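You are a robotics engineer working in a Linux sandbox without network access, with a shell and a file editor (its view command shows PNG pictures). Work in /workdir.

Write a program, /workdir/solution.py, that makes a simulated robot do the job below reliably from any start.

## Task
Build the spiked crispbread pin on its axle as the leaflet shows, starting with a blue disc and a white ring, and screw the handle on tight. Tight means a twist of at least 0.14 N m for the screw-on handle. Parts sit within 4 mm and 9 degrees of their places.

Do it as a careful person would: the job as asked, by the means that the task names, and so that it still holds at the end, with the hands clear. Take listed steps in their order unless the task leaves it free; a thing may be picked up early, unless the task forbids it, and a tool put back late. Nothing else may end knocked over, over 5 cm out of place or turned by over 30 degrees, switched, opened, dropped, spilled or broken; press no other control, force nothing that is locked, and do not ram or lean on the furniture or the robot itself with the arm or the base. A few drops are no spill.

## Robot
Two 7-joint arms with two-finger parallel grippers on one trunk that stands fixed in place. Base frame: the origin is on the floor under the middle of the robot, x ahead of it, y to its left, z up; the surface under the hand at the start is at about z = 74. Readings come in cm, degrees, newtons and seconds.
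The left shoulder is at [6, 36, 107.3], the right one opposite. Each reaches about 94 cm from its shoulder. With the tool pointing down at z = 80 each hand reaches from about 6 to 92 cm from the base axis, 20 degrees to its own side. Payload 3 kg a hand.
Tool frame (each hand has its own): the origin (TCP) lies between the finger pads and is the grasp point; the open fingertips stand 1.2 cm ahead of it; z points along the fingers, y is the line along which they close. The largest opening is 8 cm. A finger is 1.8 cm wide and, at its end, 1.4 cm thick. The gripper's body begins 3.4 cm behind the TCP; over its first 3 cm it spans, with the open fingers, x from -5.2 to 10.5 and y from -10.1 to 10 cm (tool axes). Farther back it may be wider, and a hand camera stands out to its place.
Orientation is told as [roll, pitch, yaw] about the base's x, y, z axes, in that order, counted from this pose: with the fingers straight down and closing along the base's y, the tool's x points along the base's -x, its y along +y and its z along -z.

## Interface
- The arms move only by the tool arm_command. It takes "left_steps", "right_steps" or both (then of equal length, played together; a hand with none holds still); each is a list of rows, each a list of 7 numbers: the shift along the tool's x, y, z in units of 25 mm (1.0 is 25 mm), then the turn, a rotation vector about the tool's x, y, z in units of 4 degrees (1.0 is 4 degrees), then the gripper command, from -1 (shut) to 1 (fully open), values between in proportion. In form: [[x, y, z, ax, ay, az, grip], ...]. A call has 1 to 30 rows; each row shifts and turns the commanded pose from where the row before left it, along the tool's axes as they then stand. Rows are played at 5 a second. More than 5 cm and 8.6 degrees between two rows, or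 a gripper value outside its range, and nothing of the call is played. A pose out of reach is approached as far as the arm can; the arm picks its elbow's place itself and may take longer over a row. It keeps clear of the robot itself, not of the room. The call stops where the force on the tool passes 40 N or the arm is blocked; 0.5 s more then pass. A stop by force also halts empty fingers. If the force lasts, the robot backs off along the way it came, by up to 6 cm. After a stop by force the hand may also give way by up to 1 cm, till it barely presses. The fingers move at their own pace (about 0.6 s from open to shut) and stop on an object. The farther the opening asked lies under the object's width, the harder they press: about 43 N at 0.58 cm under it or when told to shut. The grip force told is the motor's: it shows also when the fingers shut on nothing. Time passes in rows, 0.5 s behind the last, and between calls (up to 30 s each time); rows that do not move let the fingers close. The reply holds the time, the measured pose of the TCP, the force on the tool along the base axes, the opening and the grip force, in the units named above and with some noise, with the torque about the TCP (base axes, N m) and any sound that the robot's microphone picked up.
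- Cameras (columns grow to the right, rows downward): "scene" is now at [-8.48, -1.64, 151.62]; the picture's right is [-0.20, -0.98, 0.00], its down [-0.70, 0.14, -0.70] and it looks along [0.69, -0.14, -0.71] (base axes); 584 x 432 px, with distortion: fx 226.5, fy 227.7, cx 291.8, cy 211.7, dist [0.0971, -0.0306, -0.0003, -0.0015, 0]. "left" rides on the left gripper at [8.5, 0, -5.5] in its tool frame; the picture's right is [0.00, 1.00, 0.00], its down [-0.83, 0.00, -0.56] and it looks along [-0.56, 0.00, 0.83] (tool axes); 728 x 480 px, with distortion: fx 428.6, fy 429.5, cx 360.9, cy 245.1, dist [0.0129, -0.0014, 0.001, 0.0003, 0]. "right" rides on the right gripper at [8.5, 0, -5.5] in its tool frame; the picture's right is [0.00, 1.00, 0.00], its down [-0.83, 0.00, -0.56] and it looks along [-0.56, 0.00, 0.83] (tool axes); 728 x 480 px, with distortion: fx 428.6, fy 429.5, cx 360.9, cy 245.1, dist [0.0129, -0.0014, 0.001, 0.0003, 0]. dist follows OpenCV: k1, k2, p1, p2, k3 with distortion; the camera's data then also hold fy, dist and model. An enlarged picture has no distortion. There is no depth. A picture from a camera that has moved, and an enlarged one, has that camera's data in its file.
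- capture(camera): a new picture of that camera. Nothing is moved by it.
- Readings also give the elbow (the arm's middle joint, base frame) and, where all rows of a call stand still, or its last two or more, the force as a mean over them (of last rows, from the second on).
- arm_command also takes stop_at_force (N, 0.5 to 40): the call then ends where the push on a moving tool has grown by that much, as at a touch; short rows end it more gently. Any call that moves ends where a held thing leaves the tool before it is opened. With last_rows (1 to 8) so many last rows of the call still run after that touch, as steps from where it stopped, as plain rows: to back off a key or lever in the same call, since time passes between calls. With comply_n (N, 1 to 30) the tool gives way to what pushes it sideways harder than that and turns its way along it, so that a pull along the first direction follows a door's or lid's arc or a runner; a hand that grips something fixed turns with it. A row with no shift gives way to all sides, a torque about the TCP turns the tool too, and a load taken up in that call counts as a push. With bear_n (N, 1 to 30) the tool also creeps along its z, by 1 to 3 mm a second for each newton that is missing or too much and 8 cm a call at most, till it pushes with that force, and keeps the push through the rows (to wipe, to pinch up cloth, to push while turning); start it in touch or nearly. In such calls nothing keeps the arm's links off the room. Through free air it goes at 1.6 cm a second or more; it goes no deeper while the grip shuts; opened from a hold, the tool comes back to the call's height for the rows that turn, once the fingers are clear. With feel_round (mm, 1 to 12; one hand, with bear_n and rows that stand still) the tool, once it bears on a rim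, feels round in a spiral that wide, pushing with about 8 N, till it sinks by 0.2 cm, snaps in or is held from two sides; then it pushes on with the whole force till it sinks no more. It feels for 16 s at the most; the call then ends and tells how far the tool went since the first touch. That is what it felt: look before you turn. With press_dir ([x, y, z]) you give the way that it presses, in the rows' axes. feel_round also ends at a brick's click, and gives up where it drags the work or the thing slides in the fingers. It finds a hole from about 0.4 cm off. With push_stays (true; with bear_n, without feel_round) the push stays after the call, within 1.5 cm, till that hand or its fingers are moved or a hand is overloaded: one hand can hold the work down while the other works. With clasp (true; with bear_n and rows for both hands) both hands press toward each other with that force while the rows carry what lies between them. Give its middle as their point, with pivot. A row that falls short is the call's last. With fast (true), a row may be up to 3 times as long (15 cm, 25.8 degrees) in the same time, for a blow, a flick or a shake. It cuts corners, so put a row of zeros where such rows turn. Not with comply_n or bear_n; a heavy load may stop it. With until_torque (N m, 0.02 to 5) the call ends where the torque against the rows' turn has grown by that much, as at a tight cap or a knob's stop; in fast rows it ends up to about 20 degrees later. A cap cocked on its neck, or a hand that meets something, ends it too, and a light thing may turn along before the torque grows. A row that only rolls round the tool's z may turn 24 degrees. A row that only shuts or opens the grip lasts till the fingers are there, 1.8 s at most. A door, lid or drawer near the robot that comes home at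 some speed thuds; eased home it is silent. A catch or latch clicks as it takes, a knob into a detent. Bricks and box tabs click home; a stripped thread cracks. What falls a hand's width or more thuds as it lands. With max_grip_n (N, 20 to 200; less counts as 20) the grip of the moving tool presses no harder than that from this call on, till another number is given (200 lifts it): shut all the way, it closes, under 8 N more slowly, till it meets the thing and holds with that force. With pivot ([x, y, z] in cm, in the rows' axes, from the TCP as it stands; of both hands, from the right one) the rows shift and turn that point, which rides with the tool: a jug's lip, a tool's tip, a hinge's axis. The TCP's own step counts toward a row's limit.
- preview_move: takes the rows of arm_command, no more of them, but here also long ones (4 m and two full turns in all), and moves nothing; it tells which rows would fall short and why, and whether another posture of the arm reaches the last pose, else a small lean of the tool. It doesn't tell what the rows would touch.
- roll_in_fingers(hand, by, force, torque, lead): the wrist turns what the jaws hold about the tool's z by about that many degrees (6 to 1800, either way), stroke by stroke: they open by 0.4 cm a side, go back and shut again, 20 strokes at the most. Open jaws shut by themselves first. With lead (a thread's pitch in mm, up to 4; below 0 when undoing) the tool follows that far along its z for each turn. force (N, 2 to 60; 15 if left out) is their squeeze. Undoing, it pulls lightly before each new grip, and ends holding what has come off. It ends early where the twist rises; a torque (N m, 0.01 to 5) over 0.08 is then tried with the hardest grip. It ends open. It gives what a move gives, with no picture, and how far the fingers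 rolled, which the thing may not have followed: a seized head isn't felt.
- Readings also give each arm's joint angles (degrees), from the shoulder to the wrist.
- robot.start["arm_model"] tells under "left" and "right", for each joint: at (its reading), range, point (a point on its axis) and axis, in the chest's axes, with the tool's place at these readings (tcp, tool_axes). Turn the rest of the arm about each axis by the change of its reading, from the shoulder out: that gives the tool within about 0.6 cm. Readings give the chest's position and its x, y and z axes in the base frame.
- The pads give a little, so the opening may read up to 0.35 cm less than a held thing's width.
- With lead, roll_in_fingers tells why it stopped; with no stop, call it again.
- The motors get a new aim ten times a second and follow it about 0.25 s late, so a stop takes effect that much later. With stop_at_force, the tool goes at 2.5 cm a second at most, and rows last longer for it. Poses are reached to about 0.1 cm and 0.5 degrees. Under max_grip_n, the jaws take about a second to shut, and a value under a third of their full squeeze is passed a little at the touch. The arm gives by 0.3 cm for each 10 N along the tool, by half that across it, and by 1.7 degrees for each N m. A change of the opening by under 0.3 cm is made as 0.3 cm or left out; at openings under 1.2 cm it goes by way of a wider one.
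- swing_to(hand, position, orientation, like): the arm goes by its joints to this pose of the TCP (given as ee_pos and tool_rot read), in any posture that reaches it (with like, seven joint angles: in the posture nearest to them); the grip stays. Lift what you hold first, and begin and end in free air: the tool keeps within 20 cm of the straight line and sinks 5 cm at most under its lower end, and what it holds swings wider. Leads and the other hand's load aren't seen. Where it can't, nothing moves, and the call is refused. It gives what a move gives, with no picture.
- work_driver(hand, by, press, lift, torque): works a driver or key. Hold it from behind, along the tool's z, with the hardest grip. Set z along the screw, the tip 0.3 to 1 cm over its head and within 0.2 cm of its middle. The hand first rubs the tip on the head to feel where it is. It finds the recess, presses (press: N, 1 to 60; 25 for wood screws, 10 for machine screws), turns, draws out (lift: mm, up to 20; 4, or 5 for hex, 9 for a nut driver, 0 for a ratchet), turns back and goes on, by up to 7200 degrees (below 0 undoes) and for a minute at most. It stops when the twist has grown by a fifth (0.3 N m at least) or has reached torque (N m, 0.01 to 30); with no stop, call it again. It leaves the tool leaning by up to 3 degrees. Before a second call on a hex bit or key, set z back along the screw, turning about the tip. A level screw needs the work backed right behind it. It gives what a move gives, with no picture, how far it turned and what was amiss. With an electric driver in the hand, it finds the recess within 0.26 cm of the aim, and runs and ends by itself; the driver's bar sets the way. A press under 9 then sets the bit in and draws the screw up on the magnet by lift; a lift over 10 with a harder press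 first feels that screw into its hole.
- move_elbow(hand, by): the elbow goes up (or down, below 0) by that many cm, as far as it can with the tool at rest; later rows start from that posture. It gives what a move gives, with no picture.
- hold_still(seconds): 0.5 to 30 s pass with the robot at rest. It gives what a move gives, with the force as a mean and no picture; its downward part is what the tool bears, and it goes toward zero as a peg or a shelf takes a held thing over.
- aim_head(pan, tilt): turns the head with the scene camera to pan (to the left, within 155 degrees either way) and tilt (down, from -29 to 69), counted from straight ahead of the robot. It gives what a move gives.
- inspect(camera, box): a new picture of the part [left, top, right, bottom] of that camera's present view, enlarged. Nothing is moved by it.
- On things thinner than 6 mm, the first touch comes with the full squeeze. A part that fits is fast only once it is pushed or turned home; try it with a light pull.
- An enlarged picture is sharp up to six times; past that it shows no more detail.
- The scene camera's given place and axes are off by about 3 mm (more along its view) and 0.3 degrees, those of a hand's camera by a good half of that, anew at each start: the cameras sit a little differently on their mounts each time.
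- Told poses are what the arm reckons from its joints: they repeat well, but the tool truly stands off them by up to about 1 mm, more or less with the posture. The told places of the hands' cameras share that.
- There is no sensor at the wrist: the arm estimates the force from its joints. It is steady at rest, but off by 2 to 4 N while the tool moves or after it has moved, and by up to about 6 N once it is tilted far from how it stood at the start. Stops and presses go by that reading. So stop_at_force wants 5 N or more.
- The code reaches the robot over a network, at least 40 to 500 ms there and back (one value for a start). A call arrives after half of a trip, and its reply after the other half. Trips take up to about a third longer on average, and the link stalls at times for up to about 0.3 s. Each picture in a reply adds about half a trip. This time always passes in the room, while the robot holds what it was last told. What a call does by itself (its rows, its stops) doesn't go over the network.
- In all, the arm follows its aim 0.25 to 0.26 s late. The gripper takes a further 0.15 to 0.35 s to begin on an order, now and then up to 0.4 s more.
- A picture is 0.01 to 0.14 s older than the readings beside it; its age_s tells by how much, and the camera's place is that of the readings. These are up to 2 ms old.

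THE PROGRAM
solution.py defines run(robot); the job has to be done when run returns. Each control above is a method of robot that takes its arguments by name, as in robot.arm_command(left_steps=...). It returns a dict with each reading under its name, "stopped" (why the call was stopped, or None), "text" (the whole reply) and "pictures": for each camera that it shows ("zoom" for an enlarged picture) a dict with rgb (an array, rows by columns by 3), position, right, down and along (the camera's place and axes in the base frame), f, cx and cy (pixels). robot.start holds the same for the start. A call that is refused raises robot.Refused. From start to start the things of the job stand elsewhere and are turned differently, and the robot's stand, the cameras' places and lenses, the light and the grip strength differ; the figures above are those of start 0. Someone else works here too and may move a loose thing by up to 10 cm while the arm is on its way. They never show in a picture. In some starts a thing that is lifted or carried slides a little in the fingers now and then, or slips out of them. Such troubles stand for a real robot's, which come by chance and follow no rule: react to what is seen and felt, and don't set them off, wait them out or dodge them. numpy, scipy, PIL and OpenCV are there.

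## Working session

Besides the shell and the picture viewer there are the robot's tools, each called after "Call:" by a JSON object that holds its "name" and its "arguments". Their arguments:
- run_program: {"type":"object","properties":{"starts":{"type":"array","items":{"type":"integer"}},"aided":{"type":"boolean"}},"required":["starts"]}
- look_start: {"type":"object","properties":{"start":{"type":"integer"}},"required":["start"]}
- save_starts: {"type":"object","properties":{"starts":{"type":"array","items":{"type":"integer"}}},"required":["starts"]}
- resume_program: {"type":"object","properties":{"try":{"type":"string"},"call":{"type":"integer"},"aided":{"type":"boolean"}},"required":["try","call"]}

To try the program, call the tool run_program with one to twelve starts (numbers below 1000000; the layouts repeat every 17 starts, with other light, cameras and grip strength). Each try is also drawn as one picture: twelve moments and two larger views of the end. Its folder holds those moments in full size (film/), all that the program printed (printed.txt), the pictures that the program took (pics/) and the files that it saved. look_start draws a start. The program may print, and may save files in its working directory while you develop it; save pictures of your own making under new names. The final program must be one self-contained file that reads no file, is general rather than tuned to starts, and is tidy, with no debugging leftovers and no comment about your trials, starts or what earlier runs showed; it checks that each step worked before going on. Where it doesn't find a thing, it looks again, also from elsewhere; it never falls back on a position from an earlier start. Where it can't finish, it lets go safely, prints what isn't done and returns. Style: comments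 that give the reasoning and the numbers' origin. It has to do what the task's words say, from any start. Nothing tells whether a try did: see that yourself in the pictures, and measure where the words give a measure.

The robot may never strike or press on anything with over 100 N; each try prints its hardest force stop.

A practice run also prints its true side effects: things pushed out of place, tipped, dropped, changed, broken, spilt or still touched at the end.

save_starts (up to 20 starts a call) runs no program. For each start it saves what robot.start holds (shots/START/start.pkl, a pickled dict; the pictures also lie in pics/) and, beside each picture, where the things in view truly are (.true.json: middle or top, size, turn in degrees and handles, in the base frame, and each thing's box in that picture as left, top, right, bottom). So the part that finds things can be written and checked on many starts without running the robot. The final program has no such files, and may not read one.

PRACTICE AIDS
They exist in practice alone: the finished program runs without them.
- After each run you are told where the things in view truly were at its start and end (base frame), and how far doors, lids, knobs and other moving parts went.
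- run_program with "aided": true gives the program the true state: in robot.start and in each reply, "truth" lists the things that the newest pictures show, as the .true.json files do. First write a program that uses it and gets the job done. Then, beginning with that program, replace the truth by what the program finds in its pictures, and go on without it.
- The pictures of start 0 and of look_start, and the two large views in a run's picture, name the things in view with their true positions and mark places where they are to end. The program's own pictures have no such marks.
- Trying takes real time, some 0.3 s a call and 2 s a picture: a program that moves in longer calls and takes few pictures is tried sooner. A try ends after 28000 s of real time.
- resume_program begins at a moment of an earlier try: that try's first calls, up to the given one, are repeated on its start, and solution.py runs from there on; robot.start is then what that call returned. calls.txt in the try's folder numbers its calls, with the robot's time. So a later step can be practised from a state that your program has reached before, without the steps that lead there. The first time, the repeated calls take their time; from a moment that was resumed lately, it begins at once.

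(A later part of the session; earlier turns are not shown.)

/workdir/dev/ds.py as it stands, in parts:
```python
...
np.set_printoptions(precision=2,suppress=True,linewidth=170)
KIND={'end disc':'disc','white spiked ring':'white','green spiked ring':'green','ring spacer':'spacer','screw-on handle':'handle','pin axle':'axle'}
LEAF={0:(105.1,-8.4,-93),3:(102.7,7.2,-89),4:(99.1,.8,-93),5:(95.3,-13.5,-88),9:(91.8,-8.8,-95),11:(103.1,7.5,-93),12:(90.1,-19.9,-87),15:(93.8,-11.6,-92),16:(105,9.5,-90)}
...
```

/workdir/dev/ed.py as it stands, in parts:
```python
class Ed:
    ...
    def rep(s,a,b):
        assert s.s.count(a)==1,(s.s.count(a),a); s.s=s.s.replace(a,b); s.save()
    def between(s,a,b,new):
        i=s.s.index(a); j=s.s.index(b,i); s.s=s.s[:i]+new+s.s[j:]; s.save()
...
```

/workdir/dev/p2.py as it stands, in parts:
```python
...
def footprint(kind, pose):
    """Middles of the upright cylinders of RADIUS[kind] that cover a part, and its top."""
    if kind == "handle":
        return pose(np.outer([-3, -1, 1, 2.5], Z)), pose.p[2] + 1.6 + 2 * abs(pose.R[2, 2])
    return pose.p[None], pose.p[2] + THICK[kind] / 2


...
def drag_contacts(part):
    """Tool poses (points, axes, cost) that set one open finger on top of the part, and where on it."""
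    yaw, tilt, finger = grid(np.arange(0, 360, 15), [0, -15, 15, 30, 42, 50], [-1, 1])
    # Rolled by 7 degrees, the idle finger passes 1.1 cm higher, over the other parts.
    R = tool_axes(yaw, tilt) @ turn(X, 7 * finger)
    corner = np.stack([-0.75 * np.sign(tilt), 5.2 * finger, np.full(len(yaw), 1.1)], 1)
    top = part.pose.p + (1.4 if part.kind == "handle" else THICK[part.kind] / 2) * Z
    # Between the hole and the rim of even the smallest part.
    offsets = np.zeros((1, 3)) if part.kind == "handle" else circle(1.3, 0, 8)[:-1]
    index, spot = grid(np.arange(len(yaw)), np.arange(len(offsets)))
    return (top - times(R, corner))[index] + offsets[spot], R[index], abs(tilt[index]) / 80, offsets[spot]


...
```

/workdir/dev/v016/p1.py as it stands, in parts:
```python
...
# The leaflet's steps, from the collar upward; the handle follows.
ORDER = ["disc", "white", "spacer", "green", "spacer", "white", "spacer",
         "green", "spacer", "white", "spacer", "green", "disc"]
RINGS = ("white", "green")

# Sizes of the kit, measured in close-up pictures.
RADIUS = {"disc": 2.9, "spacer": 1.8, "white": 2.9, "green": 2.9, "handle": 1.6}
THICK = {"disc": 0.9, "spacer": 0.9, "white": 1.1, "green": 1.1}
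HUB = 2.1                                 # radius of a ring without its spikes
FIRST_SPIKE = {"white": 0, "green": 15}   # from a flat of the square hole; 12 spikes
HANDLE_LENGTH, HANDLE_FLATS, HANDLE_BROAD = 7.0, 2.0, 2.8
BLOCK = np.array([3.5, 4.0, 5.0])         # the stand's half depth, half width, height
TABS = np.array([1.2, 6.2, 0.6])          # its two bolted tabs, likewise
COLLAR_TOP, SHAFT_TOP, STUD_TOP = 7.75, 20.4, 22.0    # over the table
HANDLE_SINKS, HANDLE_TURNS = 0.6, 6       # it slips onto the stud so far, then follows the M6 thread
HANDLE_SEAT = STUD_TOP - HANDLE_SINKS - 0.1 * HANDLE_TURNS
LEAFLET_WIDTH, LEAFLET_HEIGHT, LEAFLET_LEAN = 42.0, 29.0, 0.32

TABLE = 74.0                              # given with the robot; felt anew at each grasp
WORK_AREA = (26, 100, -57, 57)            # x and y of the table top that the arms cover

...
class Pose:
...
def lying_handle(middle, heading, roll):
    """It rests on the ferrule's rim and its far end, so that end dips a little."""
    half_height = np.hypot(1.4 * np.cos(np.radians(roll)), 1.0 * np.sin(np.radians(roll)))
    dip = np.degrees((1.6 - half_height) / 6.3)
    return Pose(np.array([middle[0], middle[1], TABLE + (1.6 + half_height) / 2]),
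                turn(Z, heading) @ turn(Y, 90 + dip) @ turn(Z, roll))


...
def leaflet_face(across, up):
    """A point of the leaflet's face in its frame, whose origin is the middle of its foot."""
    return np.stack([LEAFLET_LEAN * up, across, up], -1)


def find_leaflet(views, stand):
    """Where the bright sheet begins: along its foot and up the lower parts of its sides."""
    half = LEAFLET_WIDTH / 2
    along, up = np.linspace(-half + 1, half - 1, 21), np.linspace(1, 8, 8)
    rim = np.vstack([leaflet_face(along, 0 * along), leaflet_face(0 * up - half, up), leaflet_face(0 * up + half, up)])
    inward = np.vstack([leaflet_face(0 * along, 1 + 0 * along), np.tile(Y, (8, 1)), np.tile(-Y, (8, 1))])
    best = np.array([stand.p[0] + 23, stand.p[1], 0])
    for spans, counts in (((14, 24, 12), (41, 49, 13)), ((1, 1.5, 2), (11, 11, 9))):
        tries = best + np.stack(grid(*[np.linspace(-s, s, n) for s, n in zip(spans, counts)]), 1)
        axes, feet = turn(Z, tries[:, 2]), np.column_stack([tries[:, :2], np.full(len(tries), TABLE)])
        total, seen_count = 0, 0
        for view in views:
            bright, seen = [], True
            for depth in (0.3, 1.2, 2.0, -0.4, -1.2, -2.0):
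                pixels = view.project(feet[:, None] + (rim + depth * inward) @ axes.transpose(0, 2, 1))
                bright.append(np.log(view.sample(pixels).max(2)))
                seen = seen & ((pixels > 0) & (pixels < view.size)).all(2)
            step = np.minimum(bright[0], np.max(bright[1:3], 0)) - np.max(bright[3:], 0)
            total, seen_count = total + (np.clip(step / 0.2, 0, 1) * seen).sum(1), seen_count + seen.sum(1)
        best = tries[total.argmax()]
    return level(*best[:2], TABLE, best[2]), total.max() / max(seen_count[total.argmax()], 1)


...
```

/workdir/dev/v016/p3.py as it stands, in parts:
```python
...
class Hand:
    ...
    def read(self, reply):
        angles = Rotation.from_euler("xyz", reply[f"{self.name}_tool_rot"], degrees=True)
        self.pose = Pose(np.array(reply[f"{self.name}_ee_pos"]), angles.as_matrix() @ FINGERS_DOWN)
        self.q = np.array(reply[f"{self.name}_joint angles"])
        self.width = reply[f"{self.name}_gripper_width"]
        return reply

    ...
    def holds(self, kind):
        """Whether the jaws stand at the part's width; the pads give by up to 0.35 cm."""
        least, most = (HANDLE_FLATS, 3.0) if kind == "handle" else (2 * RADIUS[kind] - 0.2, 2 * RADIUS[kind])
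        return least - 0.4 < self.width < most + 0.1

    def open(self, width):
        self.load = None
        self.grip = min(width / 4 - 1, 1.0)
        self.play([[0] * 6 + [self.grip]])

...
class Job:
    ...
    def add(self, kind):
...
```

View /tmp/leaf2.png

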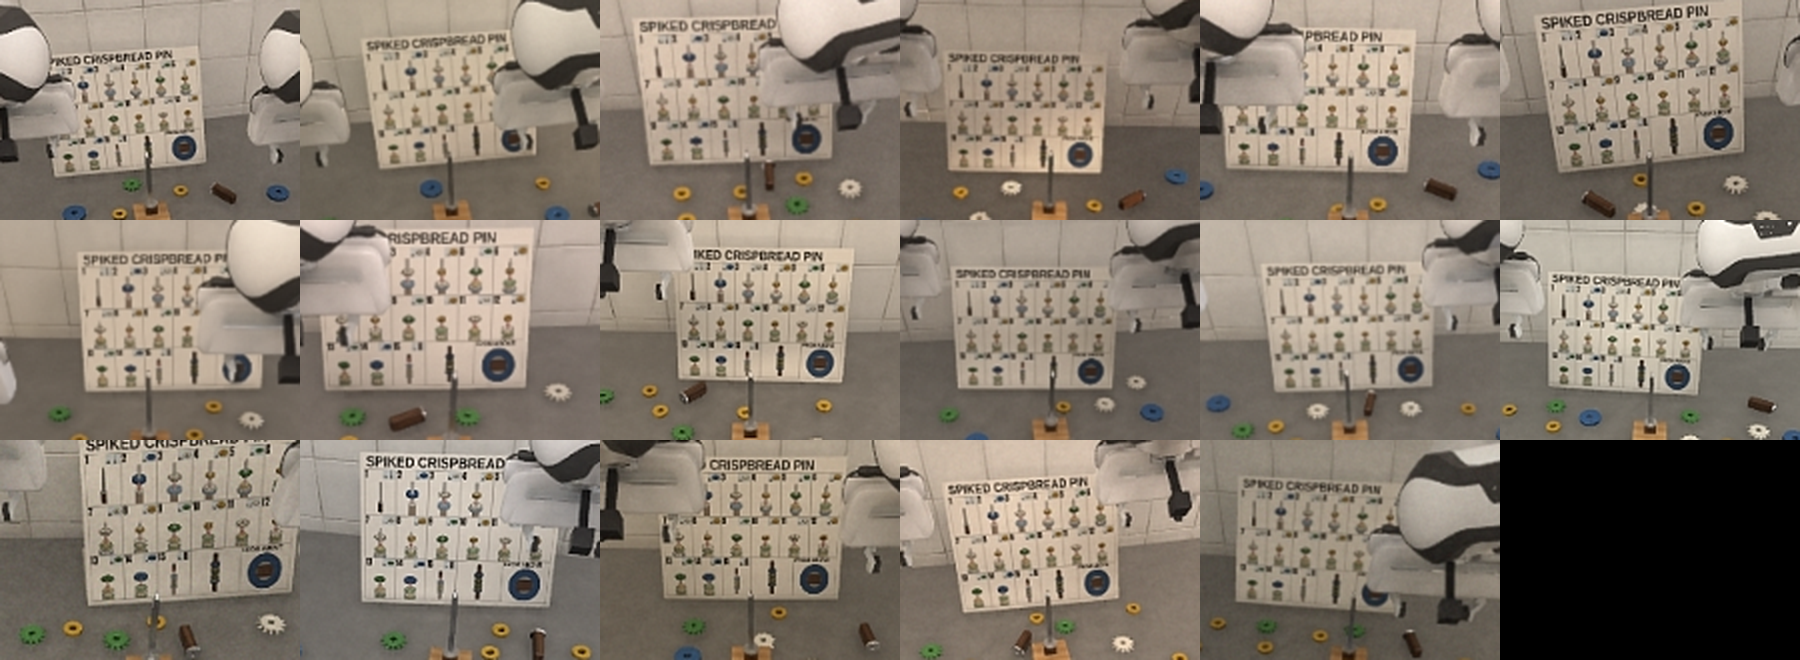

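```bash
cd /workdir; cat /tmp/simA.txt | tail -1; sed -i 's/"white"/"white ring"/g; s/"green"/"green ring"/g' dev/p1.py dev/p2.py dev/p3.py; sed -i "s/:'white'/:'white ring'/; s/:'green'/:'green ring'/" dev/ds.py; python - <<'E'
import sys; sys.path.insert(0,'dev')
from ed import Ed
e=Ed('p1.py')
e.between('ORDER = [','# Sizes of the kit','''ORDER = ["disc",
         "white ring", "spacer", "green ring", "spacer",
         "white ring", "spacer", "green ring", "spacer",
         "white ring", "spacer", "green ring",
         "disc"]
RINGS = ("white ring", "green ring")

''')
e.between('HUB = 2.1','LEAFLET_WIDTH,','''HUB = 2.1                                           # radius of a ring without its spikes
FIRST_SPIKE = {"white ring": 0, "green ring": 15}   # from a flat of the square hole; 12 spikes
HANDLE_LENGTH, HANDLE_FLATS, HANDLE_BROAD = 7.0, 2.0, 2.8
BLOCK = np.array([3.5, 4.0, 5.0])                   # the stand's half depth, half width, height
TABS = np.array([1.2, 6.2, 0.6])                    # its two bolted tabs, likewise
COLLAR_TOP, SHAFT_TOP, STUD_TOP = 7.75, 20.4, 22.0  # over the table
HANDLE_SINKS, HANDLE_TURNS = 0.6, 6                 # it slips onto the stud so far, then follows the M6 thread
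HANDLE_SEAT = STUD_TOP - HANDLE_SINKS - 0.1 * HANDLE_TURNS
''')
e.rep("TABLE = 74.0                              # given","TABLE = 74.0                        # given")
e.rep("WORK_AREA = (26, 100, -57, 57)            # x","WORK_AREA = (26, 100, -57, 57)      # x")
e.rep('''    half_height = np.hypot(1.4 * np.cos(np.radians(roll)), 1.0 * np.sin(np.radians(roll)))
    dip = np.degrees((1.6 - half_height) / 6.3)
    return Pose(np.array([middle[0], middle[1], TABLE + (1.6 + half_height) / 2]),
''','''    half_height = np.hypot(HANDLE_BROAD * np.cos(np.radians(roll)), HANDLE_FLATS * np.sin(np.radians(roll))) / 2
    dip = np.degrees((RADIUS["handle"] - half_height) / (HANDLE_LENGTH - 0.7))
    return Pose(np.array([middle[0], middle[1], TABLE + (RADIUS["handle"] + half_height) / 2]),
''')
e.rep('''    for kind, image in (("white ring", logs.mean(2)), ("green ring", 2 * logs[..., 1] - logs[..., 0] - logs[..., 2])):''',
'''    for kind, image in zip(RINGS, (logs.mean(2), logs @ [-1, 2, -1])):      # brightness, greenness''')
e.rep('''    rim = np.vstack([leaflet_face(along, 0 * along), leaflet_face(0 * up - half, up), leaflet_face(0 * up + half, up)])
''','''    rim = np.vstack([leaflet_face(along, 0 * along)] + [leaflet_face(0 * up + side, up) for side in (-half, half)])
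''')
e=Ed('p2.py')
e.rep('''(1.4 if part.kind == "handle" else THICK[part.kind] / 2) * Z''','''THICK.get(part.kind, HANDLE_BROAD) / 2 * Z''')
e=Ed('p3.py')
e.rep('''        least, most = (HANDLE_FLATS, 3.0) if kind == "handle" else (2 * RADIUS[kind] - 0.2, 2 * RADIUS[kind])
        return least - 0.4 < self.width < most + 0.1
''','''        if kind == "handle":
            return HANDLE_FLATS - 0.4 < self.width < HANDLE_BROAD + 0.3
        return -0.6 < self.width - 2 * RADIUS[kind] < 0.1       # between two spikes a ring is 0.2 narrower
''')
E
./build.sh; awk 'length>116{print FILENAME": "FNR": "length}' dev/p?.py; python -m pyflakes solution.py 2>&1 | head; python -c "
import ast,re
s=open('solution.py').read(); t=ast.parse(s)
names=set()
for n in ast.walk(t):
    if isinstance(n,(ast.FunctionDef,ast.ClassDef)): names.add(n.name)
for n in t.body:
    if isinstance(n,ast.Assign):
        for x in ast.walk(n.targets[0]):
            if isinstance(x,ast.Name): names.add(x.id)
print([n for n in names if len(re.findall(r'\b'+n+r'\b',s))<2])"
```

```text
8 2 ok room 2.0 34s ~s7 Lh>(42,-14) Rh>(42,14)
1677 solution.py
dev/p3.py: 209: 117
dev/p3.py: 302: 117
dev/p3.py: 340: 117
dev/p3.py: 513: 118
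python3.13: No module named pyflakes
['run', '__add__', '__call__', '__matmul__']
```

```bash
cd /workdir; mkdir -p dev/v017; cp dev/p?.py dev/v017/; cp solution.py dev/sol_017.py; grep -c "dbg\|open(" solution.py; grep -n "open('" solution.py
```

```text
11
```

Call:
{"name": "run_program", "arguments": {"starts": [111,112,113,114,116,117,118,119,122,123,125,126]}}

```text
start 111: the program ran to its end; ended at 915 s after 475 calls; force stops 0; side effects: none; picture: runs/017_start111/film.png
truly, at the start (base frame, cm): end disc middle [63.4, 7.8, 74.4], turned 109.0 degrees; white spiked ring middle [74.0, -25.8, 74.5], turned 145.0 degrees; ring spacer middle [73.9, -14.8, 74.4], turned 3.0 degrees; green spiked ring middle [44.9, -4.1, 74.5], turned -162.0 degrees; ring spacer middle [55.8, -17.6, 74.4], turned 126.0 degrees; white spiked ring middle [55.5, -38.4, 74.5], turned 39.0 degrees; ring spacer middle [69.0, 33.1, 74.4], turned -154.0 degrees; green spiked ring middle [73.6, 15.0, 74.5], turned 115.0 degrees; ring spacer middle [52.6, -28.8, 74.4], turned -86.0 degrees; white spiked ring middle [82.0, -36.0, 74.5], turned 84.0 degrees; ring spacer middle [60.8, 21.1, 74.4], turned -10.0 degrees; green spiked ring middle [47.9, 7.4, 74.5], turned 124.0 degrees; end disc middle [70.0, -37.3, 74.4], turned 123.0 degrees; screw-on handle middle [46.5, -15.4, 75.5], turned -46.0 degrees; pin axle middle [62.0, -10.0, 85.4], turned -90.0 degrees
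truly, at the end (base frame, cm): end disc middle [61.9, -10.1, 94.1], turned 104.0 degrees; white spiked ring middle [62.0, -10.0, 87.2], turned 177.0 degrees; green spiked ring middle [62.0, -10.0, 89.2], turned 174.0 degrees; white spiked ring middle [62.0, -10.0, 83.2], turned -5.0 degrees; green spiked ring middle [62.0, -10.1, 93.1], turned 87.0 degrees; ring spacer middle [62.0, -10.0, 84.2], turned -88.0 degrees; white spiked ring middle [62.0, -10.0, 91.1], turned -4.0 degrees; ring spacer middle [62.0, -10.1, 86.2], turned -29.0 degrees; green spiked ring middle [62.0, -10.0, 85.2], turned 87.0 degrees; end disc middle [62.0, -10.1, 82.2], turned 146.0 degrees; screw-on handle middle [62.0, -10.0, 98.3], turned 4.0 degrees
Done: 13 parts are on the axle and the handle took a twist of 0.52 N m.

start 112: the program ran to its end; ended at 1073 s after 547 calls; force stops 0; side effects: none; picture: runs/017_start112/film.png
truly, at the start (base frame, cm): end disc middle [83.5, 33.1, 74.4], turned 78.0 degrees; white spiked ring middle [78.7, -15.7, 74.5], turned -80.0 degrees; ring spacer middle [74.1, 18.0, 74.4], turned 115.0 degrees; green spiked ring middle [48.5, -0.6, 74.5], turned -108.0 degrees; ring spacer middle [67.3, 12.8, 74.4], turned -90.0 degrees; white spiked ring middle [43.8, -10.9, 74.5], turned -58.0 degrees; ring spacer middle [48.5, 16.8, 74.4], turned 110.0 degrees; green spiked ring middle [56.9, 5.6, 74.5], turned 83.0 degrees; ring spacer middle [77.9, -30.5, 74.4], turned 2.0 degrees; white spiked ring middle [79.3, 8.0, 74.5], turned 162.0 degrees; ring spacer middle [68.8, 39.5, 74.4], turned 69.0 degrees; green spiked ring middle [73.0, 25.7, 74.5], turned 92.0 degrees; end disc middle [67.8, -38.4, 74.4], turned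 114.0 degrees; screw-on handle middle [80.2, -5.3, 75.5], turned 168.0 degrees; pin axle middle [67.0, 0.0, 85.4], turned -90.0 degrees
truly, at the end (base frame, cm): end disc middle [67.0, -0.1, 94.1], turned 73.0 degrees; white spiked ring middle [67.0, 0.0, 83.2], turned -92.0 degrees; green spiked ring middle [67.0, 0.0, 85.2], turned -94.0 degrees; white spiked ring middle [67.0, 0.0, 87.2], turned -94.0 degrees; green spiked ring middle [67.0, 0.0, 93.1], turned 86.0 degrees; white spiked ring middle [67.0, 0.0, 91.1], turned 176.0 degrees; green spiked ring middle [67.0, -0.1, 89.2], turned 86.0 degrees; end disc middle [67.0, 0.0, 82.2], turned 111.0 degrees; screw-on handle middle [67.0, 0.0, 98.3], turned 163.0 degrees
Trying again: the fingertip didn't meet the handle.
Done: 13 parts are on the axle and the handle took a twist of 0.48 N m.

start 113: the program ran to its end; ended at 1096 s after 497 calls; force stops 0; side effects: none; picture: runs/017_start113/film.png
truly, at the start (base frame, cm): end disc middle [81.5, 15.8, 74.4], turned -7.0 degrees; white spiked ring middle [54.6, 0.1, 74.5], turned -107.0 degrees; ring spacer middle [77.4, 24.8, 74.4], turned 158.0 degrees; green spiked ring middle [54.5, 29.0, 74.5], turned 175.0 degrees; ring spacer middle [72.4, -19.4, 74.4], turned 115.0 degrees; white spiked ring middle [77.8, -27.5, 74.5], turned -86.0 degrees; ring spacer middle [83.4, 37.6, 74.4], turned -65.0 degrees; green spiked ring middle [83.0, -10.6, 74.5], turned 128.0 degrees; ring spacer middle [57.0, -24.6, 74.4], turned 15.0 degrees; white spiked ring middle [72.9, -10.1, 74.5], turned -121.0 degrees; ring spacer middle [62.6, 3.2, 74.4], turned -65.0 degrees; green spiked ring middle [85.6, 25.4, 74.5], turned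 -44.0 degrees; end disc middle [75.5, -36.2, 74.4], turned 53.0 degrees; screw-on handle middle [87.2, -29.6, 75.5], turned 63.0 degrees; pin axle middle [72.0, 0.0, 85.4], turned -90.0 degrees
truly, at the end (base frame, cm): end disc middle [72.0, -0.1, 82.2], turned -39.0 degrees; white spiked ring middle [72.0, 0.0, 83.2], turned -96.0 degrees; white spiked ring middle [72.0, 0.0, 87.2], turned -95.0 degrees; green spiked ring middle [72.0, 0.0, 89.2], turned 85.0 degrees; white spiked ring middle [72.0, 0.0, 91.1], turned 175.0 degrees; green spiked ring middle [72.0, 0.0, 85.2], turned -5.0 degrees; end disc middle [72.0, -0.1, 94.1], turned 47.0 degrees; screw-on handle middle [72.0, 0.0, 98.3], turned 161.0 degrees
Trying again: the disc isn't between the fingers.
Done: 13 parts are on the axle and the handle took a twist of 0.52 N m.

start 114: the program ran to its end; ended at 976 s after 518 calls; force stops 0; side effects: none; picture: runs/017_start114/film.png
truly, at the start (base frame, cm): end disc middle [65.7, 28.4, 74.4], turned 153.0 degrees; white spiked ring middle [38.1, -14.2, 74.5], turned 174.0 degrees; ring spacer middle [54.4, 7.0, 74.4], turned -90.0 degrees; green spiked ring middle [71.0, 11.5, 74.5], turned 101.0 degrees; ring spacer middle [72.4, 3.6, 74.4], turned -136.0 degrees; white spiked ring middle [72.3, -35.2, 74.5], turned 78.0 degrees; ring spacer middle [57.4, -22.2, 74.4], turned -146.0 degrees; green spiked ring middle [43.9, -3.9, 74.5], turned 1.0 degrees; ring spacer middle [49.9, -38.3, 74.4], turned 29.0 degrees; white spiked ring middle [33.2, -24.7, 74.5], turned -149.0 degrees; ring spacer middle [73.7, -12.9, 74.4], turned -178.0 degrees; green spiked ring middle [69.1, -4.8, 74.5], turned 80.0 degrees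; end disc middle [49.1, -23.8, 74.4], turned 146.0 degrees; screw-on handle middle [67.2, -18.4, 75.5], turned 7.0 degrees; pin axle middle [57.0, -10.0, 85.4], turned -90.0 degrees
truly, at the end (base frame, cm): end disc middle [57.0, -10.0, 82.2], turned 130.0 degrees; white spiked ring middle [57.0, -10.0, 83.2], turned 177.0 degrees; green spiked ring middle [57.0, -10.0, 93.1], turned 86.0 degrees; white spiked ring middle [57.0, -10.0, 91.1], turned 86.0 degrees; green spiked ring middle [57.0, -10.0, 85.2], turned -5.0 degrees; white spiked ring middle [57.0, -10.0, 87.2], turned 176.0 degrees; green spiked ring middle [57.0, -10.0, 89.2], turned 86.0 degrees; end disc middle [57.0, -10.0, 94.1], turned 127.0 degrees; screw-on handle middle [57.0, -10.0, 98.3], turned 0.0 degrees
Trying again: the left hand didn't get through: stopped in row 3 (left hand): the held thing left the tool; the commanded pose is now the measured one.
Done: 13 parts are on the axle and the handle took a twist of 0.40 N m.

start 116: the program ran to its end; ended at 952 s after 499 calls; force stops 0; side effects: none; picture: runs/017_start116/film.png
truly, at the start (base frame, cm): end disc middle [66.9, 13.8, 74.4], turned -162.0 degrees; white spiked ring middle [46.7, -20.9, 74.5], turned 174.0 degrees; ring spacer middle [46.5, 2.0, 74.4], turned 85.0 degrees; green spiked ring middle [76.4, 13.0, 74.5], turned -136.0 degrees; ring spacer middle [81.1, -6.6, 74.4], turned -111.0 degrees; white spiked ring middle [63.0, -13.0, 74.5], turned -106.0 degrees; ring spacer middle [54.6, 7.4, 74.4], turned 144.0 degrees; green spiked ring middle [38.9, 26.6, 74.5], turned 150.0 degrees; ring spacer middle [61.1, -21.1, 74.4], turned 54.0 degrees; white spiked ring middle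 [71.4, -2.8, 74.5], turned -159.0 degrees; ring spacer middle [48.1, 11.9, 74.4], turned -101.0 degrees; green spiked ring middle [73.4, 37.2, 74.5], turned -6.0 degrees; end disc middle [50.7, -35.9, 74.4], turned 36.0 degrees; screw-on handle middle [71.6, -25.9, 75.5], turned 8.0 degrees; pin axle middle [62.0, 0.0, 85.4], turned -90.0 degrees
truly, at the end (base frame, cm): end disc middle [62.0, -0.1, 94.1], turned 163.0 degrees; white spiked ring middle [62.0, 0.0, 87.2], turned 176.0 degrees; green spiked ring middle [62.0, 0.0, 89.2], turned 174.0 degrees; white spiked ring middle [62.0, 0.0, 83.2], turned 175.0 degrees; green spiked ring middle [62.0, 0.0, 93.1], turned 175.0 degrees; white spiked ring middle [62.0, 0.0, 91.1], turned 176.0 degrees; green spiked ring middle [62.0, 0.0, 85.2], turned -5.0 degrees; end disc middle [62.0, 0.0, 82.2], turned 14.0 degrees; screw-on handle middle [62.0, 0.0, 98.3], turned 9.0 degrees
Trying again: the right hand didn't get through: stopped in row 5 (right hand): the held thing left the tool; the commanded pose is now the measured one.
Trying again: the left hand didn't get through: stopped in row 8 (left hand): the held thing left the tool; the commanded pose is now the measured one.
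Done: 13 parts are on the axle and the handle took a twist of 0.46 N m.

start 117: the program ran to its end; ended at 987 s after 506 calls; force stops 0; side effects: none; picture: runs/017_start117/film.png
truly, at the start (base frame, cm): end disc middle [58.7, 19.8, 74.4], turned 31.0 degrees; white spiked ring middle [46.2, -43.7, 74.5], turned 113.0 degrees; ring spacer middle [79.3, -8.9, 74.4], turned -22.0 degrees; green spiked ring middle [39.3, 6.4, 74.5], turned -94.0 degrees; ring spacer middle [58.2, -40.7, 74.4], turned 114.0 degrees; white spiked ring middle [44.7, -15.4, 74.5], turned 84.0 degrees; ring spacer middle [53.3, 2.3, 74.4], turned 140.0 degrees; green spiked ring middle [71.5, 17.9, 74.5], turned 137.0 degrees; ring spacer middle [78.3, -34.8, 74.4], turned 26.0 degrees; white spiked ring middle [65.8, -28.7, 74.5], turned 14.0 degrees; ring spacer middle [64.5, 8.8, 74.4], turned 105.0 degrees; green spiked ring middle [74.7, -15.7, 74.5], turned -2.0 degrees; end disc middle [40.0, -32.7, 74.4], turned -150.0 degrees; screw-on handle middle [69.6, -4.2, 75.5], turned -29.0 degrees; pin axle middle [62.0, -10.0, 85.4], turned -90.0 degrees
truly, at the end (base frame, cm): end disc middle [62.0, -10.0, 82.2], turned 44.0 degrees; white spiked ring middle [62.0, -10.0, 87.2], turned 84.0 degrees; ring spacer middle [62.0, -9.9, 86.2], turned -33.0 degrees; green spiked ring middle [62.0, -10.0, 85.2], turned -94.0 degrees; ring spacer middle [62.0, -10.0, 84.2], turned 108.0 degrees; white spiked ring middle [62.0, -10.0, 91.1], turned 84.0 degrees; green spiked ring middle [62.0, -10.0, 89.2], turned 175.0 degrees; white spiked ring middle [62.0, -10.0, 83.2], turned -7.0 degrees; green spiked ring middle [62.0, -10.0, 93.1], turned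 -5.0 degrees; end disc middle [62.0, -10.0, 94.1], turned -155.0 degrees; screw-on handle middle [62.0, -10.0, 98.3], turned 3.0 degrees
Done: 13 parts are on the axle and the handle took a twist of 0.40 N m.

start 118: the program ran to its end; ended at 1065 s after 526 calls; force stops 0; side effects: none; picture: runs/017_start118/film.png
truly, at the start (base frame, cm): end disc middle [67.8, 29.5, 74.4], turned 75.0 degrees; white spiked ring middle [68.5, 12.4, 74.5], turned -48.0 degrees; ring spacer middle [78.1, 19.8, 74.4], turned -103.0 degrees; green spiked ring middle [51.5, 17.8, 74.5], turned -173.0 degrees; ring spacer middle [83.7, 7.2, 74.4], turned -111.0 degrees; white spiked ring middle [63.9, -25.3, 74.5], turned 96.0 degrees; ring spacer middle [85.6, 33.0, 74.4], turned 30.0 degrees; green spiked ring middle [86.7, -1.0, 74.5], turned -173.0 degrees; ring spacer middle [77.1, -26.4, 74.4], turned -142.0 degrees; white spiked ring middle [53.1, 8.8, 74.5], turned -13.0 degrees; ring spacer middle [76.3, 36.7, 74.4], turned -9.0 degrees; green spiked ring middle [86.0, 20.8, 74.5], turned 51.0 degrees; end disc middle [59.0, -1.1, 74.4], turned -39.0 degrees; screw-on handle middle [82.0, -14.9, 75.5], turned -164.0 degrees; pin axle middle [72.0, 0.0, 85.4], turned -90.0 degrees
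truly, at the end (base frame, cm): end disc middle [72.0, 0.0, 82.2], turned 71.0 degrees; white spiked ring middle [72.0, 0.0, 87.2], turned -3.0 degrees; green spiked ring middle [72.0, 0.0, 89.2], turned 176.0 degrees; ring spacer middle [72.0, 0.0, 92.1], turned -131.0 degrees; white spiked ring middle [72.0, -0.1, 91.1], turned 86.0 degrees; green spiked ring middle [72.0, 0.0, 93.1], turned -5.0 degrees; white spiked ring middle [72.0, -0.1, 83.2], turned -4.0 degrees; green spiked ring middle [72.0, -0.1, 85.2], turned 87.0 degrees; end disc middle [71.9, 0.0, 94.1], turned -44.0 degrees; screw-on handle middle [72.0, 0.0, 98.3], turned -19.0 degrees
Trying again: the left hand didn't get through: stopped in row 13 (left hand): the held thing left the tool; the commanded pose is now the measured one.
Trying again: the left hand didn't get through: stopped in row 13 (left hand): the held thing left the tool; the commanded pose is now the measured one.
Trying again: the right hand didn't get through: out of reach.
Done: 13 parts are on the axle and the handle took a twist of 0.42 N m.

start 119: the program ran to its end; ended at 1161 s after 590 calls; force stops 0; side effects: none; picture: runs/017_start119/film.png
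truly, at the start (base frame, cm): end disc middle [80.3, 8.5, 74.4], turned 1.0 degrees; white spiked ring middle [48.6, -25.9, 74.5], turned -150.0 degrees; ring spacer middle [71.8, 4.7, 74.4], turned -93.0 degrees; green spiked ring middle [88.7, -7.1, 74.5], turned 15.0 degrees; ring spacer middle [83.5, -19.5, 74.4], turned 19.0 degrees; white spiked ring middle [65.5, -22.1, 74.5], turned -18.0 degrees; ring spacer middle [77.6, -2.6, 74.4], turned -30.0 degrees; green spiked ring middle [64.5, 1.2, 74.5], turned -170.0 degrees; ring spacer middle [60.9, -12.4, 74.4], turned -169.0 degrees; white spiked ring middle [60.1, -33.3, 74.5], turned 111.0 degrees; ring spacer middle [64.4, 9.1, 74.4], turned -67.0 degrees; green spiked ring middle [55.6, -3.0, 74.5], turned 114.0 degrees; end disc middle [77.4, -44.3, 74.4], turned -124.0 degrees; screw-on handle middle [78.9, -30.0, 75.5], turned -143.0 degrees; pin axle middle [72.0, -10.0, 85.4], turned -90.0 degrees
truly, at the end (base frame, cm): end disc middle [71.9, -10.0, 94.1], turned -3.0 degrees; white spiked ring middle [72.0, -10.0, 91.1], turned 176.0 degrees; ring spacer middle [72.0, -10.1, 86.2], turned -56.0 degrees; green spiked ring middle [72.0, -10.0, 89.2], turned -4.0 degrees; ring spacer middle [72.0, -10.0, 90.2], turned 45.0 degrees; white spiked ring middle [72.0, -10.0, 87.2], turned -4.0 degrees; ring spacer middle [71.9, -10.0, 92.1], turned -34.0 degrees; green spiked ring middle [72.0, -10.0, 93.1], turned 175.0 degrees; ring spacer middle [71.9, -10.1, 88.2], turned 157.0 degrees; white spiked ring middle [72.0, -10.0, 83.2], turned 85.0 degrees; ring spacer middle [72.0, -10.1, 84.2], turned -102.0 degrees; green spiked ring middle [72.0, -10.0, 85.2], turned 83.0 degrees; end disc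 middle [71.9, -10.1, 82.2], turned -128.0 degrees; screw-on handle middle [72.0, -10.0, 98.3], turned -26.0 degrees
Trying again: the right hand didn't get through: stopped in row 9 (right hand): the held thing left the tool; the commanded pose is now the measured one.
Trying again: the right hand didn't get through: stopped in row 10 (right hand): the held thing left the tool; the commanded pose is now the measured one.
Done: 13 parts are on the axle and the handle took a twist of 0.33 N m.

start 122: the program ran to its end; ended at 1015 s after 532 calls; force stops 0; side effects: none; picture: runs/017_start122/film.png
truly, at the start (base frame, cm): end disc middle [69.3, 30.6, 74.4], turned 76.0 degrees; white spiked ring middle [73.0, 17.2, 74.5], turned -171.0 degrees; ring spacer middle [83.1, 23.4, 74.4], turned -176.0 degrees; green spiked ring middle [64.5, 18.9, 74.5], turned 105.0 degrees; ring spacer middle [79.3, -11.4, 74.4], turned -93.0 degrees; white spiked ring middle [57.2, -20.7, 74.5], turned 178.0 degrees; ring spacer middle [63.7, -2.1, 74.4], turned 175.0 degrees; green spiked ring middle [54.3, 26.2, 74.5], turned -56.0 degrees; ring spacer middle [64.0, -28.6, 74.4], turned -150.0 degrees; white spiked ring middle [85.6, 10.4, 74.5], turned 179.0 degrees; ring spacer middle [69.1, -14.2, 74.4], turned -110.0 degrees; green spiked ring middle [52.4, 4.7, 74.5], turned 79.0 degrees; end disc middle [92.2, -34.1, 74.4], turned 77.0 degrees; screw-on handle middle [80.8, -20.7, 75.5], turned 126.0 degrees; pin axle middle [72.0, 0.0, 85.4], turned -90.0 degrees
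truly, at the end (base frame, cm): end disc middle [72.0, 0.0, 94.1], turned 74.0 degrees; white spiked ring middle [72.0, 0.0, 87.2], turned 174.0 degrees; green spiked ring middle [72.0, 0.0, 89.2], turned 86.0 degrees; white spiked ring middle [72.0, 0.0, 83.2], turned 176.0 degrees; green spiked ring middle [72.0, 0.0, 93.1], turned -95.0 degrees; white spiked ring middle [72.0, 0.0, 91.1], turned 176.0 degrees; green spiked ring middle [72.0, 0.0, 85.2], turned 84.0 degrees; end disc middle [71.9, 0.0, 82.2], turned 73.0 degrees; screw-on handle middle [72.0, 0.0, 98.3], turned -19.0 degrees
Trying again: the spacer slipped out of the fingers.
Done: 13 parts are on the axle and the handle took a twist of 0.45 N m.

start 123: the program ran to its end; ended at 899 s after 477 calls; force stops 0; side effects: none; picture: runs/017_start123/film.png
truly, at the start (base frame, cm): end disc middle [82.7, 27.2, 74.4], turned 5.0 degrees; white spiked ring middle [68.6, -27.4, 74.5], turned 123.0 degrees; ring spacer middle [63.4, 18.1, 74.4], turned 132.0 degrees; green spiked ring middle [47.3, 24.0, 74.5], turned -107.0 degrees; ring spacer middle [77.1, -11.8, 74.4], turned -138.0 degrees; white spiked ring middle [69.2, -14.2, 74.5], turned 14.0 degrees; ring spacer middle [75.4, -3.4, 74.4], turned 94.0 degrees; green spiked ring middle [54.6, 0.5, 74.5], turned -140.0 degrees; ring spacer middle [53.7, -28.9, 74.4], turned 108.0 degrees; white spiked ring middle [63.1, -37.3, 74.5], turned 35.0 degrees; ring spacer middle [56.2, 35.7, 74.4], turned -114.0 degrees; green spiked ring middle [70.3, 7.8, 74.5], turned 88.0 degrees; end disc middle [88.4, -38.8, 74.4], turned 141.0 degrees; screw-on handle middle [80.6, -25.9, 75.5], turned -123.0 degrees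; pin axle middle [67.0, -5.0, 85.4], turned -90.0 degrees; crispbread pin leaflet middle [99.1, 0.8, 87.3], turned -93.0 degrees
truly, at the end (base frame, cm): end disc middle [67.0, -5.0, 94.1], turned 2.0 degrees; white spiked ring middle [67.0, -5.0, 87.2], turned 179.0 degrees; green spiked ring middle [67.0, -5.0, 93.1], turned -93.0 degrees; white spiked ring middle [67.0, -5.0, 91.1], turned -95.0 degrees; green spiked ring middle [67.0, -5.0, 85.2], turned 177.0 degrees; white spiked ring middle [67.0, -5.0, 83.2], turned -4.0 degrees; green spiked ring middle [67.0, -5.0, 89.2], turned 177.0 degrees; end disc middle [67.0, -4.9, 82.2], turned 140.0 degrees; screw-on handle middle [67.0, -5.0, 98.3], turned -171.0 degrees
Done: 13 parts are on the axle and the handle took a twist of 0.51 N m.

start 125: the program ran to its end; ended at 1202 s after 624 calls; force stops 0; side effects: none; picture: runs/017_start125/film.png
truly, at the start (base frame, cm): end disc middle [85.2, 46.2, 74.4], turned -169.0 degrees; white spiked ring middle [84.4, -17.1, 74.5], turned 144.0 degrees; ring spacer middle [89.0, -9.0, 74.4], turned 159.0 degrees; green spiked ring middle [71.2, 29.6, 74.5], turned -43.0 degrees; ring spacer middle [67.5, -31.4, 74.4], turned 126.0 degrees; white spiked ring middle [70.3, -9.8, 74.5], turned -59.0 degrees; ring spacer middle [79.0, -4.4, 74.4], turned -134.0 degrees; green spiked ring middle [56.5, 23.9, 74.5], turned -155.0 degrees; ring spacer middle [68.7, 14.2, 74.4], turned 167.0 degrees; white spiked ring middle [54.2, 13.3, 74.5], turned -41.0 degrees; ring spacer middle [76.6, 20.4, 74.4], turned 23.0 degrees; green spiked ring middle [85.5, 26.0, 74.5], turned -172.0 degrees; end disc middle [59.0, 0.0, 74.4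], turned 130.0 degrees; screw-on handle middle [59.2, -34.4, 75.5], turned 30.0 degrees; pin axle middle [72.0, 5.0, 85.4], turned -90.0 degrees
truly, at the end (base frame, cm): end disc middle [72.0, 4.9, 94.1], turned -173.0 degrees; white spiked ring middle [72.0, 5.0, 91.1], turned 85.0 degrees; green spiked ring middle [72.0, 5.0, 89.2], turned -3.0 degrees; white spiked ring middle [72.0, 5.0, 87.2], turned -95.0 degrees; green spiked ring middle [72.0, 5.0, 85.2], turned 175.0 degrees; white spiked ring middle [72.0, 5.0, 83.2], turned -4.0 degrees; green spiked ring middle [72.0, 5.0, 93.1], turned 176.0 degrees; end disc middle [72.0, 5.0, 82.2], turned 113.0 degrees; screw-on handle middle [72.0, 5.0, 98.3], turned 18.0 degrees
Trying again: the fingers didn't come down beside the spacer.
Trying again: the right hand didn't get through: stopped in row 12 (right hand): the held thing left the tool; the commanded pose is now the measured one.
Done: 13 parts are on the axle and the handle took a twist of 0.46 N m.

start 126: the program ran to its end; ended at 1023 s after 512 calls; force stops 0; side effects: none; picture: runs/017_start126/film.png
truly, at the start (base frame, cm): end disc middle [64.3, 8.5, 74.4], turned 38.0 degrees; white spiked ring middle [46.5, 7.3, 74.5], turned -146.0 degrees; ring spacer middle [74.1, 8.5, 74.4], turned -123.0 degrees; green spiked ring middle [53.1, 24.8, 74.5], turned -127.0 degrees; ring spacer middle [46.7, -8.7, 74.4], turned 7.0 degrees; white spiked ring middle [58.0, -20.4, 74.5], turned -171.0 degrees; ring spacer middle [64.0, -35.6, 74.4], turned 154.0 degrees; green spiked ring middle [80.7, -14.8, 74.5], turned 61.0 degrees; ring spacer middle [66.4, -19.9, 74.4], turned 0.0 degrees; white spiked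 ring middle [87.5, -34.4, 74.5], turned -164.0 degrees; ring spacer middle [52.6, -11.1, 74.4], turned 70.0 degrees; green spiked ring middle [81.7, 8.1, 74.5], turned -82.0 degrees; end disc middle [70.6, -44.0, 74.4], turned -26.0 degrees; screw-on handle middle [79.5, -2.7, 75.5], turned 114.0 degrees; pin axle middle [67.0, -10.0, 85.4], turned -90.0 degrees
truly, at the end (base frame, cm): end disc middle [67.0, -10.1, 94.1], turned 35.0 degrees; white spiked ring middle [67.0, -10.0, 87.2], turned -94.0 degrees; ring spacer middle [67.0, -9.9, 90.2], turned -127.0 degrees; green spiked ring middle [67.0, -10.0, 89.2], turned -93.0 degrees; ring spacer middle [67.0, -9.9, 88.2], turned 3.0 degrees; white spiked ring middle [67.0, -10.0, 83.2], turned 176.0 degrees; ring spacer middle [67.0, -10.0, 86.2], turned 151.0 degrees; green spiked ring middle [67.0, -10.0, 85.2], turned 92.0 degrees; white spiked ring middle [67.0, -10.0, 91.1], turned 177.0 degrees; ring spacer middle [67.0, -10.0, 84.2], turned 62.0 degrees; green spiked ring middle [67.0, -10.0, 93.1], turned -93.0 degrees; end disc middle [67.0, -10.0, 82.2], turned -26.0 degrees; screw-on handle middle [67.0, -10.0, 98.3], turned 5.0 degrees
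Trying again: the fingertip didn't meet the white ring.
Trying again: the white ring is no longer where it was seen.
Done: 13 parts are on the axle and the handle took a twist of 0.48 N m.
```

View /workdir/runs/017_start118/film.png

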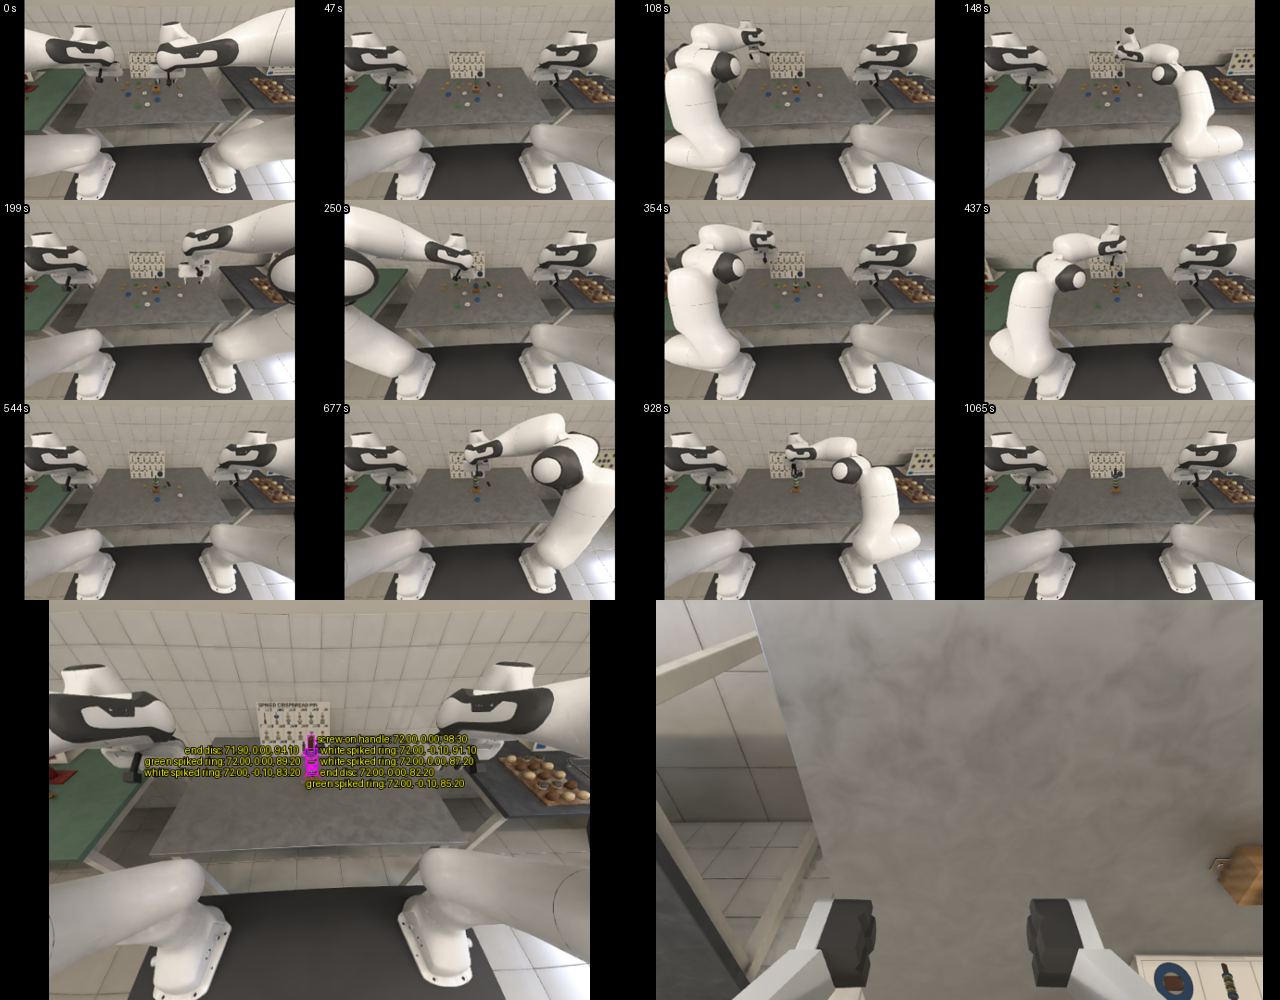

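```bash
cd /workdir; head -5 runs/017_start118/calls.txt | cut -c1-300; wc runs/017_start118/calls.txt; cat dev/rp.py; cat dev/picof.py
```

```text
1 1.4 s swing_to
2 1.6 s capture
3 3.2 s swing_to
4 3.3 s capture
5 5.0 s swing_to
  526  2104 11976 runs/017_start118/calls.txt
exec(open('/workdir/dev/ds.py').read()); sys.path.insert(0,'/workdir/dev'); from picof import pics; import re
class Run:
    def __init__(s,d):
        s.d=d; s.n=int(d.split('start')[1]); s.P=pics(d); st=pickle.load(open(f'/workdir/shots/{s.n%17}/start.pkl','rb')); s.M={}; s.txt=open(d+'/dbg.txt').read()
        for h in('left','right'):
            tm=told_mount(st,h); f=[f for f in s.P.values() if h in f][0]; s.M[h]=(tm,true_mount(View(loadpic(f),tm,tm,8.0))[0])
        s.W={}; w={}
        for l in s.txt.split('\n'):
            m=re.match(r'\s+#(\d+) t\S+ \w+ (\w) .* w ([\d.]+)',l)
            if m: w[m[2]]=float(m[3])
            m=re.match(r'\s+#(\d+) capture (\w)',l)
            if m: s.W[int(m[1])]=w.get(m[2],8.0)
        m=re.search(r'stand \[(.*?)\].*leaflet \[(.*?)\] \[(.*?)\]',s.txt); a,b,c=(np.array(x.split(),float) for x in m.groups())
        s.stand=level(*a); s.leaflet=level(*b,c[2])
    def view(s,n):
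        f=s.P[n]; return View(loadpic(f),*s.M['left' if 'left' in f else 'right'],s.W[n])
    def masked(s,n,top=81.8): return s.view(n).without(stand_solids(s.stand,top)+[leaflet_solid(s.leaflet)])
import sys,glob,re
def pics(d):
    """dbg call number -> picture file"""
    caps=[int(m[1]) for m in re.finditer(r'#(\d+) capture',open(d+'/dbg.txt').read())]
    fs=[f for f in sorted(glob.glob(d+'/pics/*.png'),key=lambda f:int(f.split('/')[-1].split('_')[0])) if not f.split('/')[-1].startswith('000')]
    return dict(zip(caps,fs))
if __name__=='__main__':
    P=pics(sys.argv[1]); print(' '.join(P[int(a)] for a in sys.argv[2:]))
```

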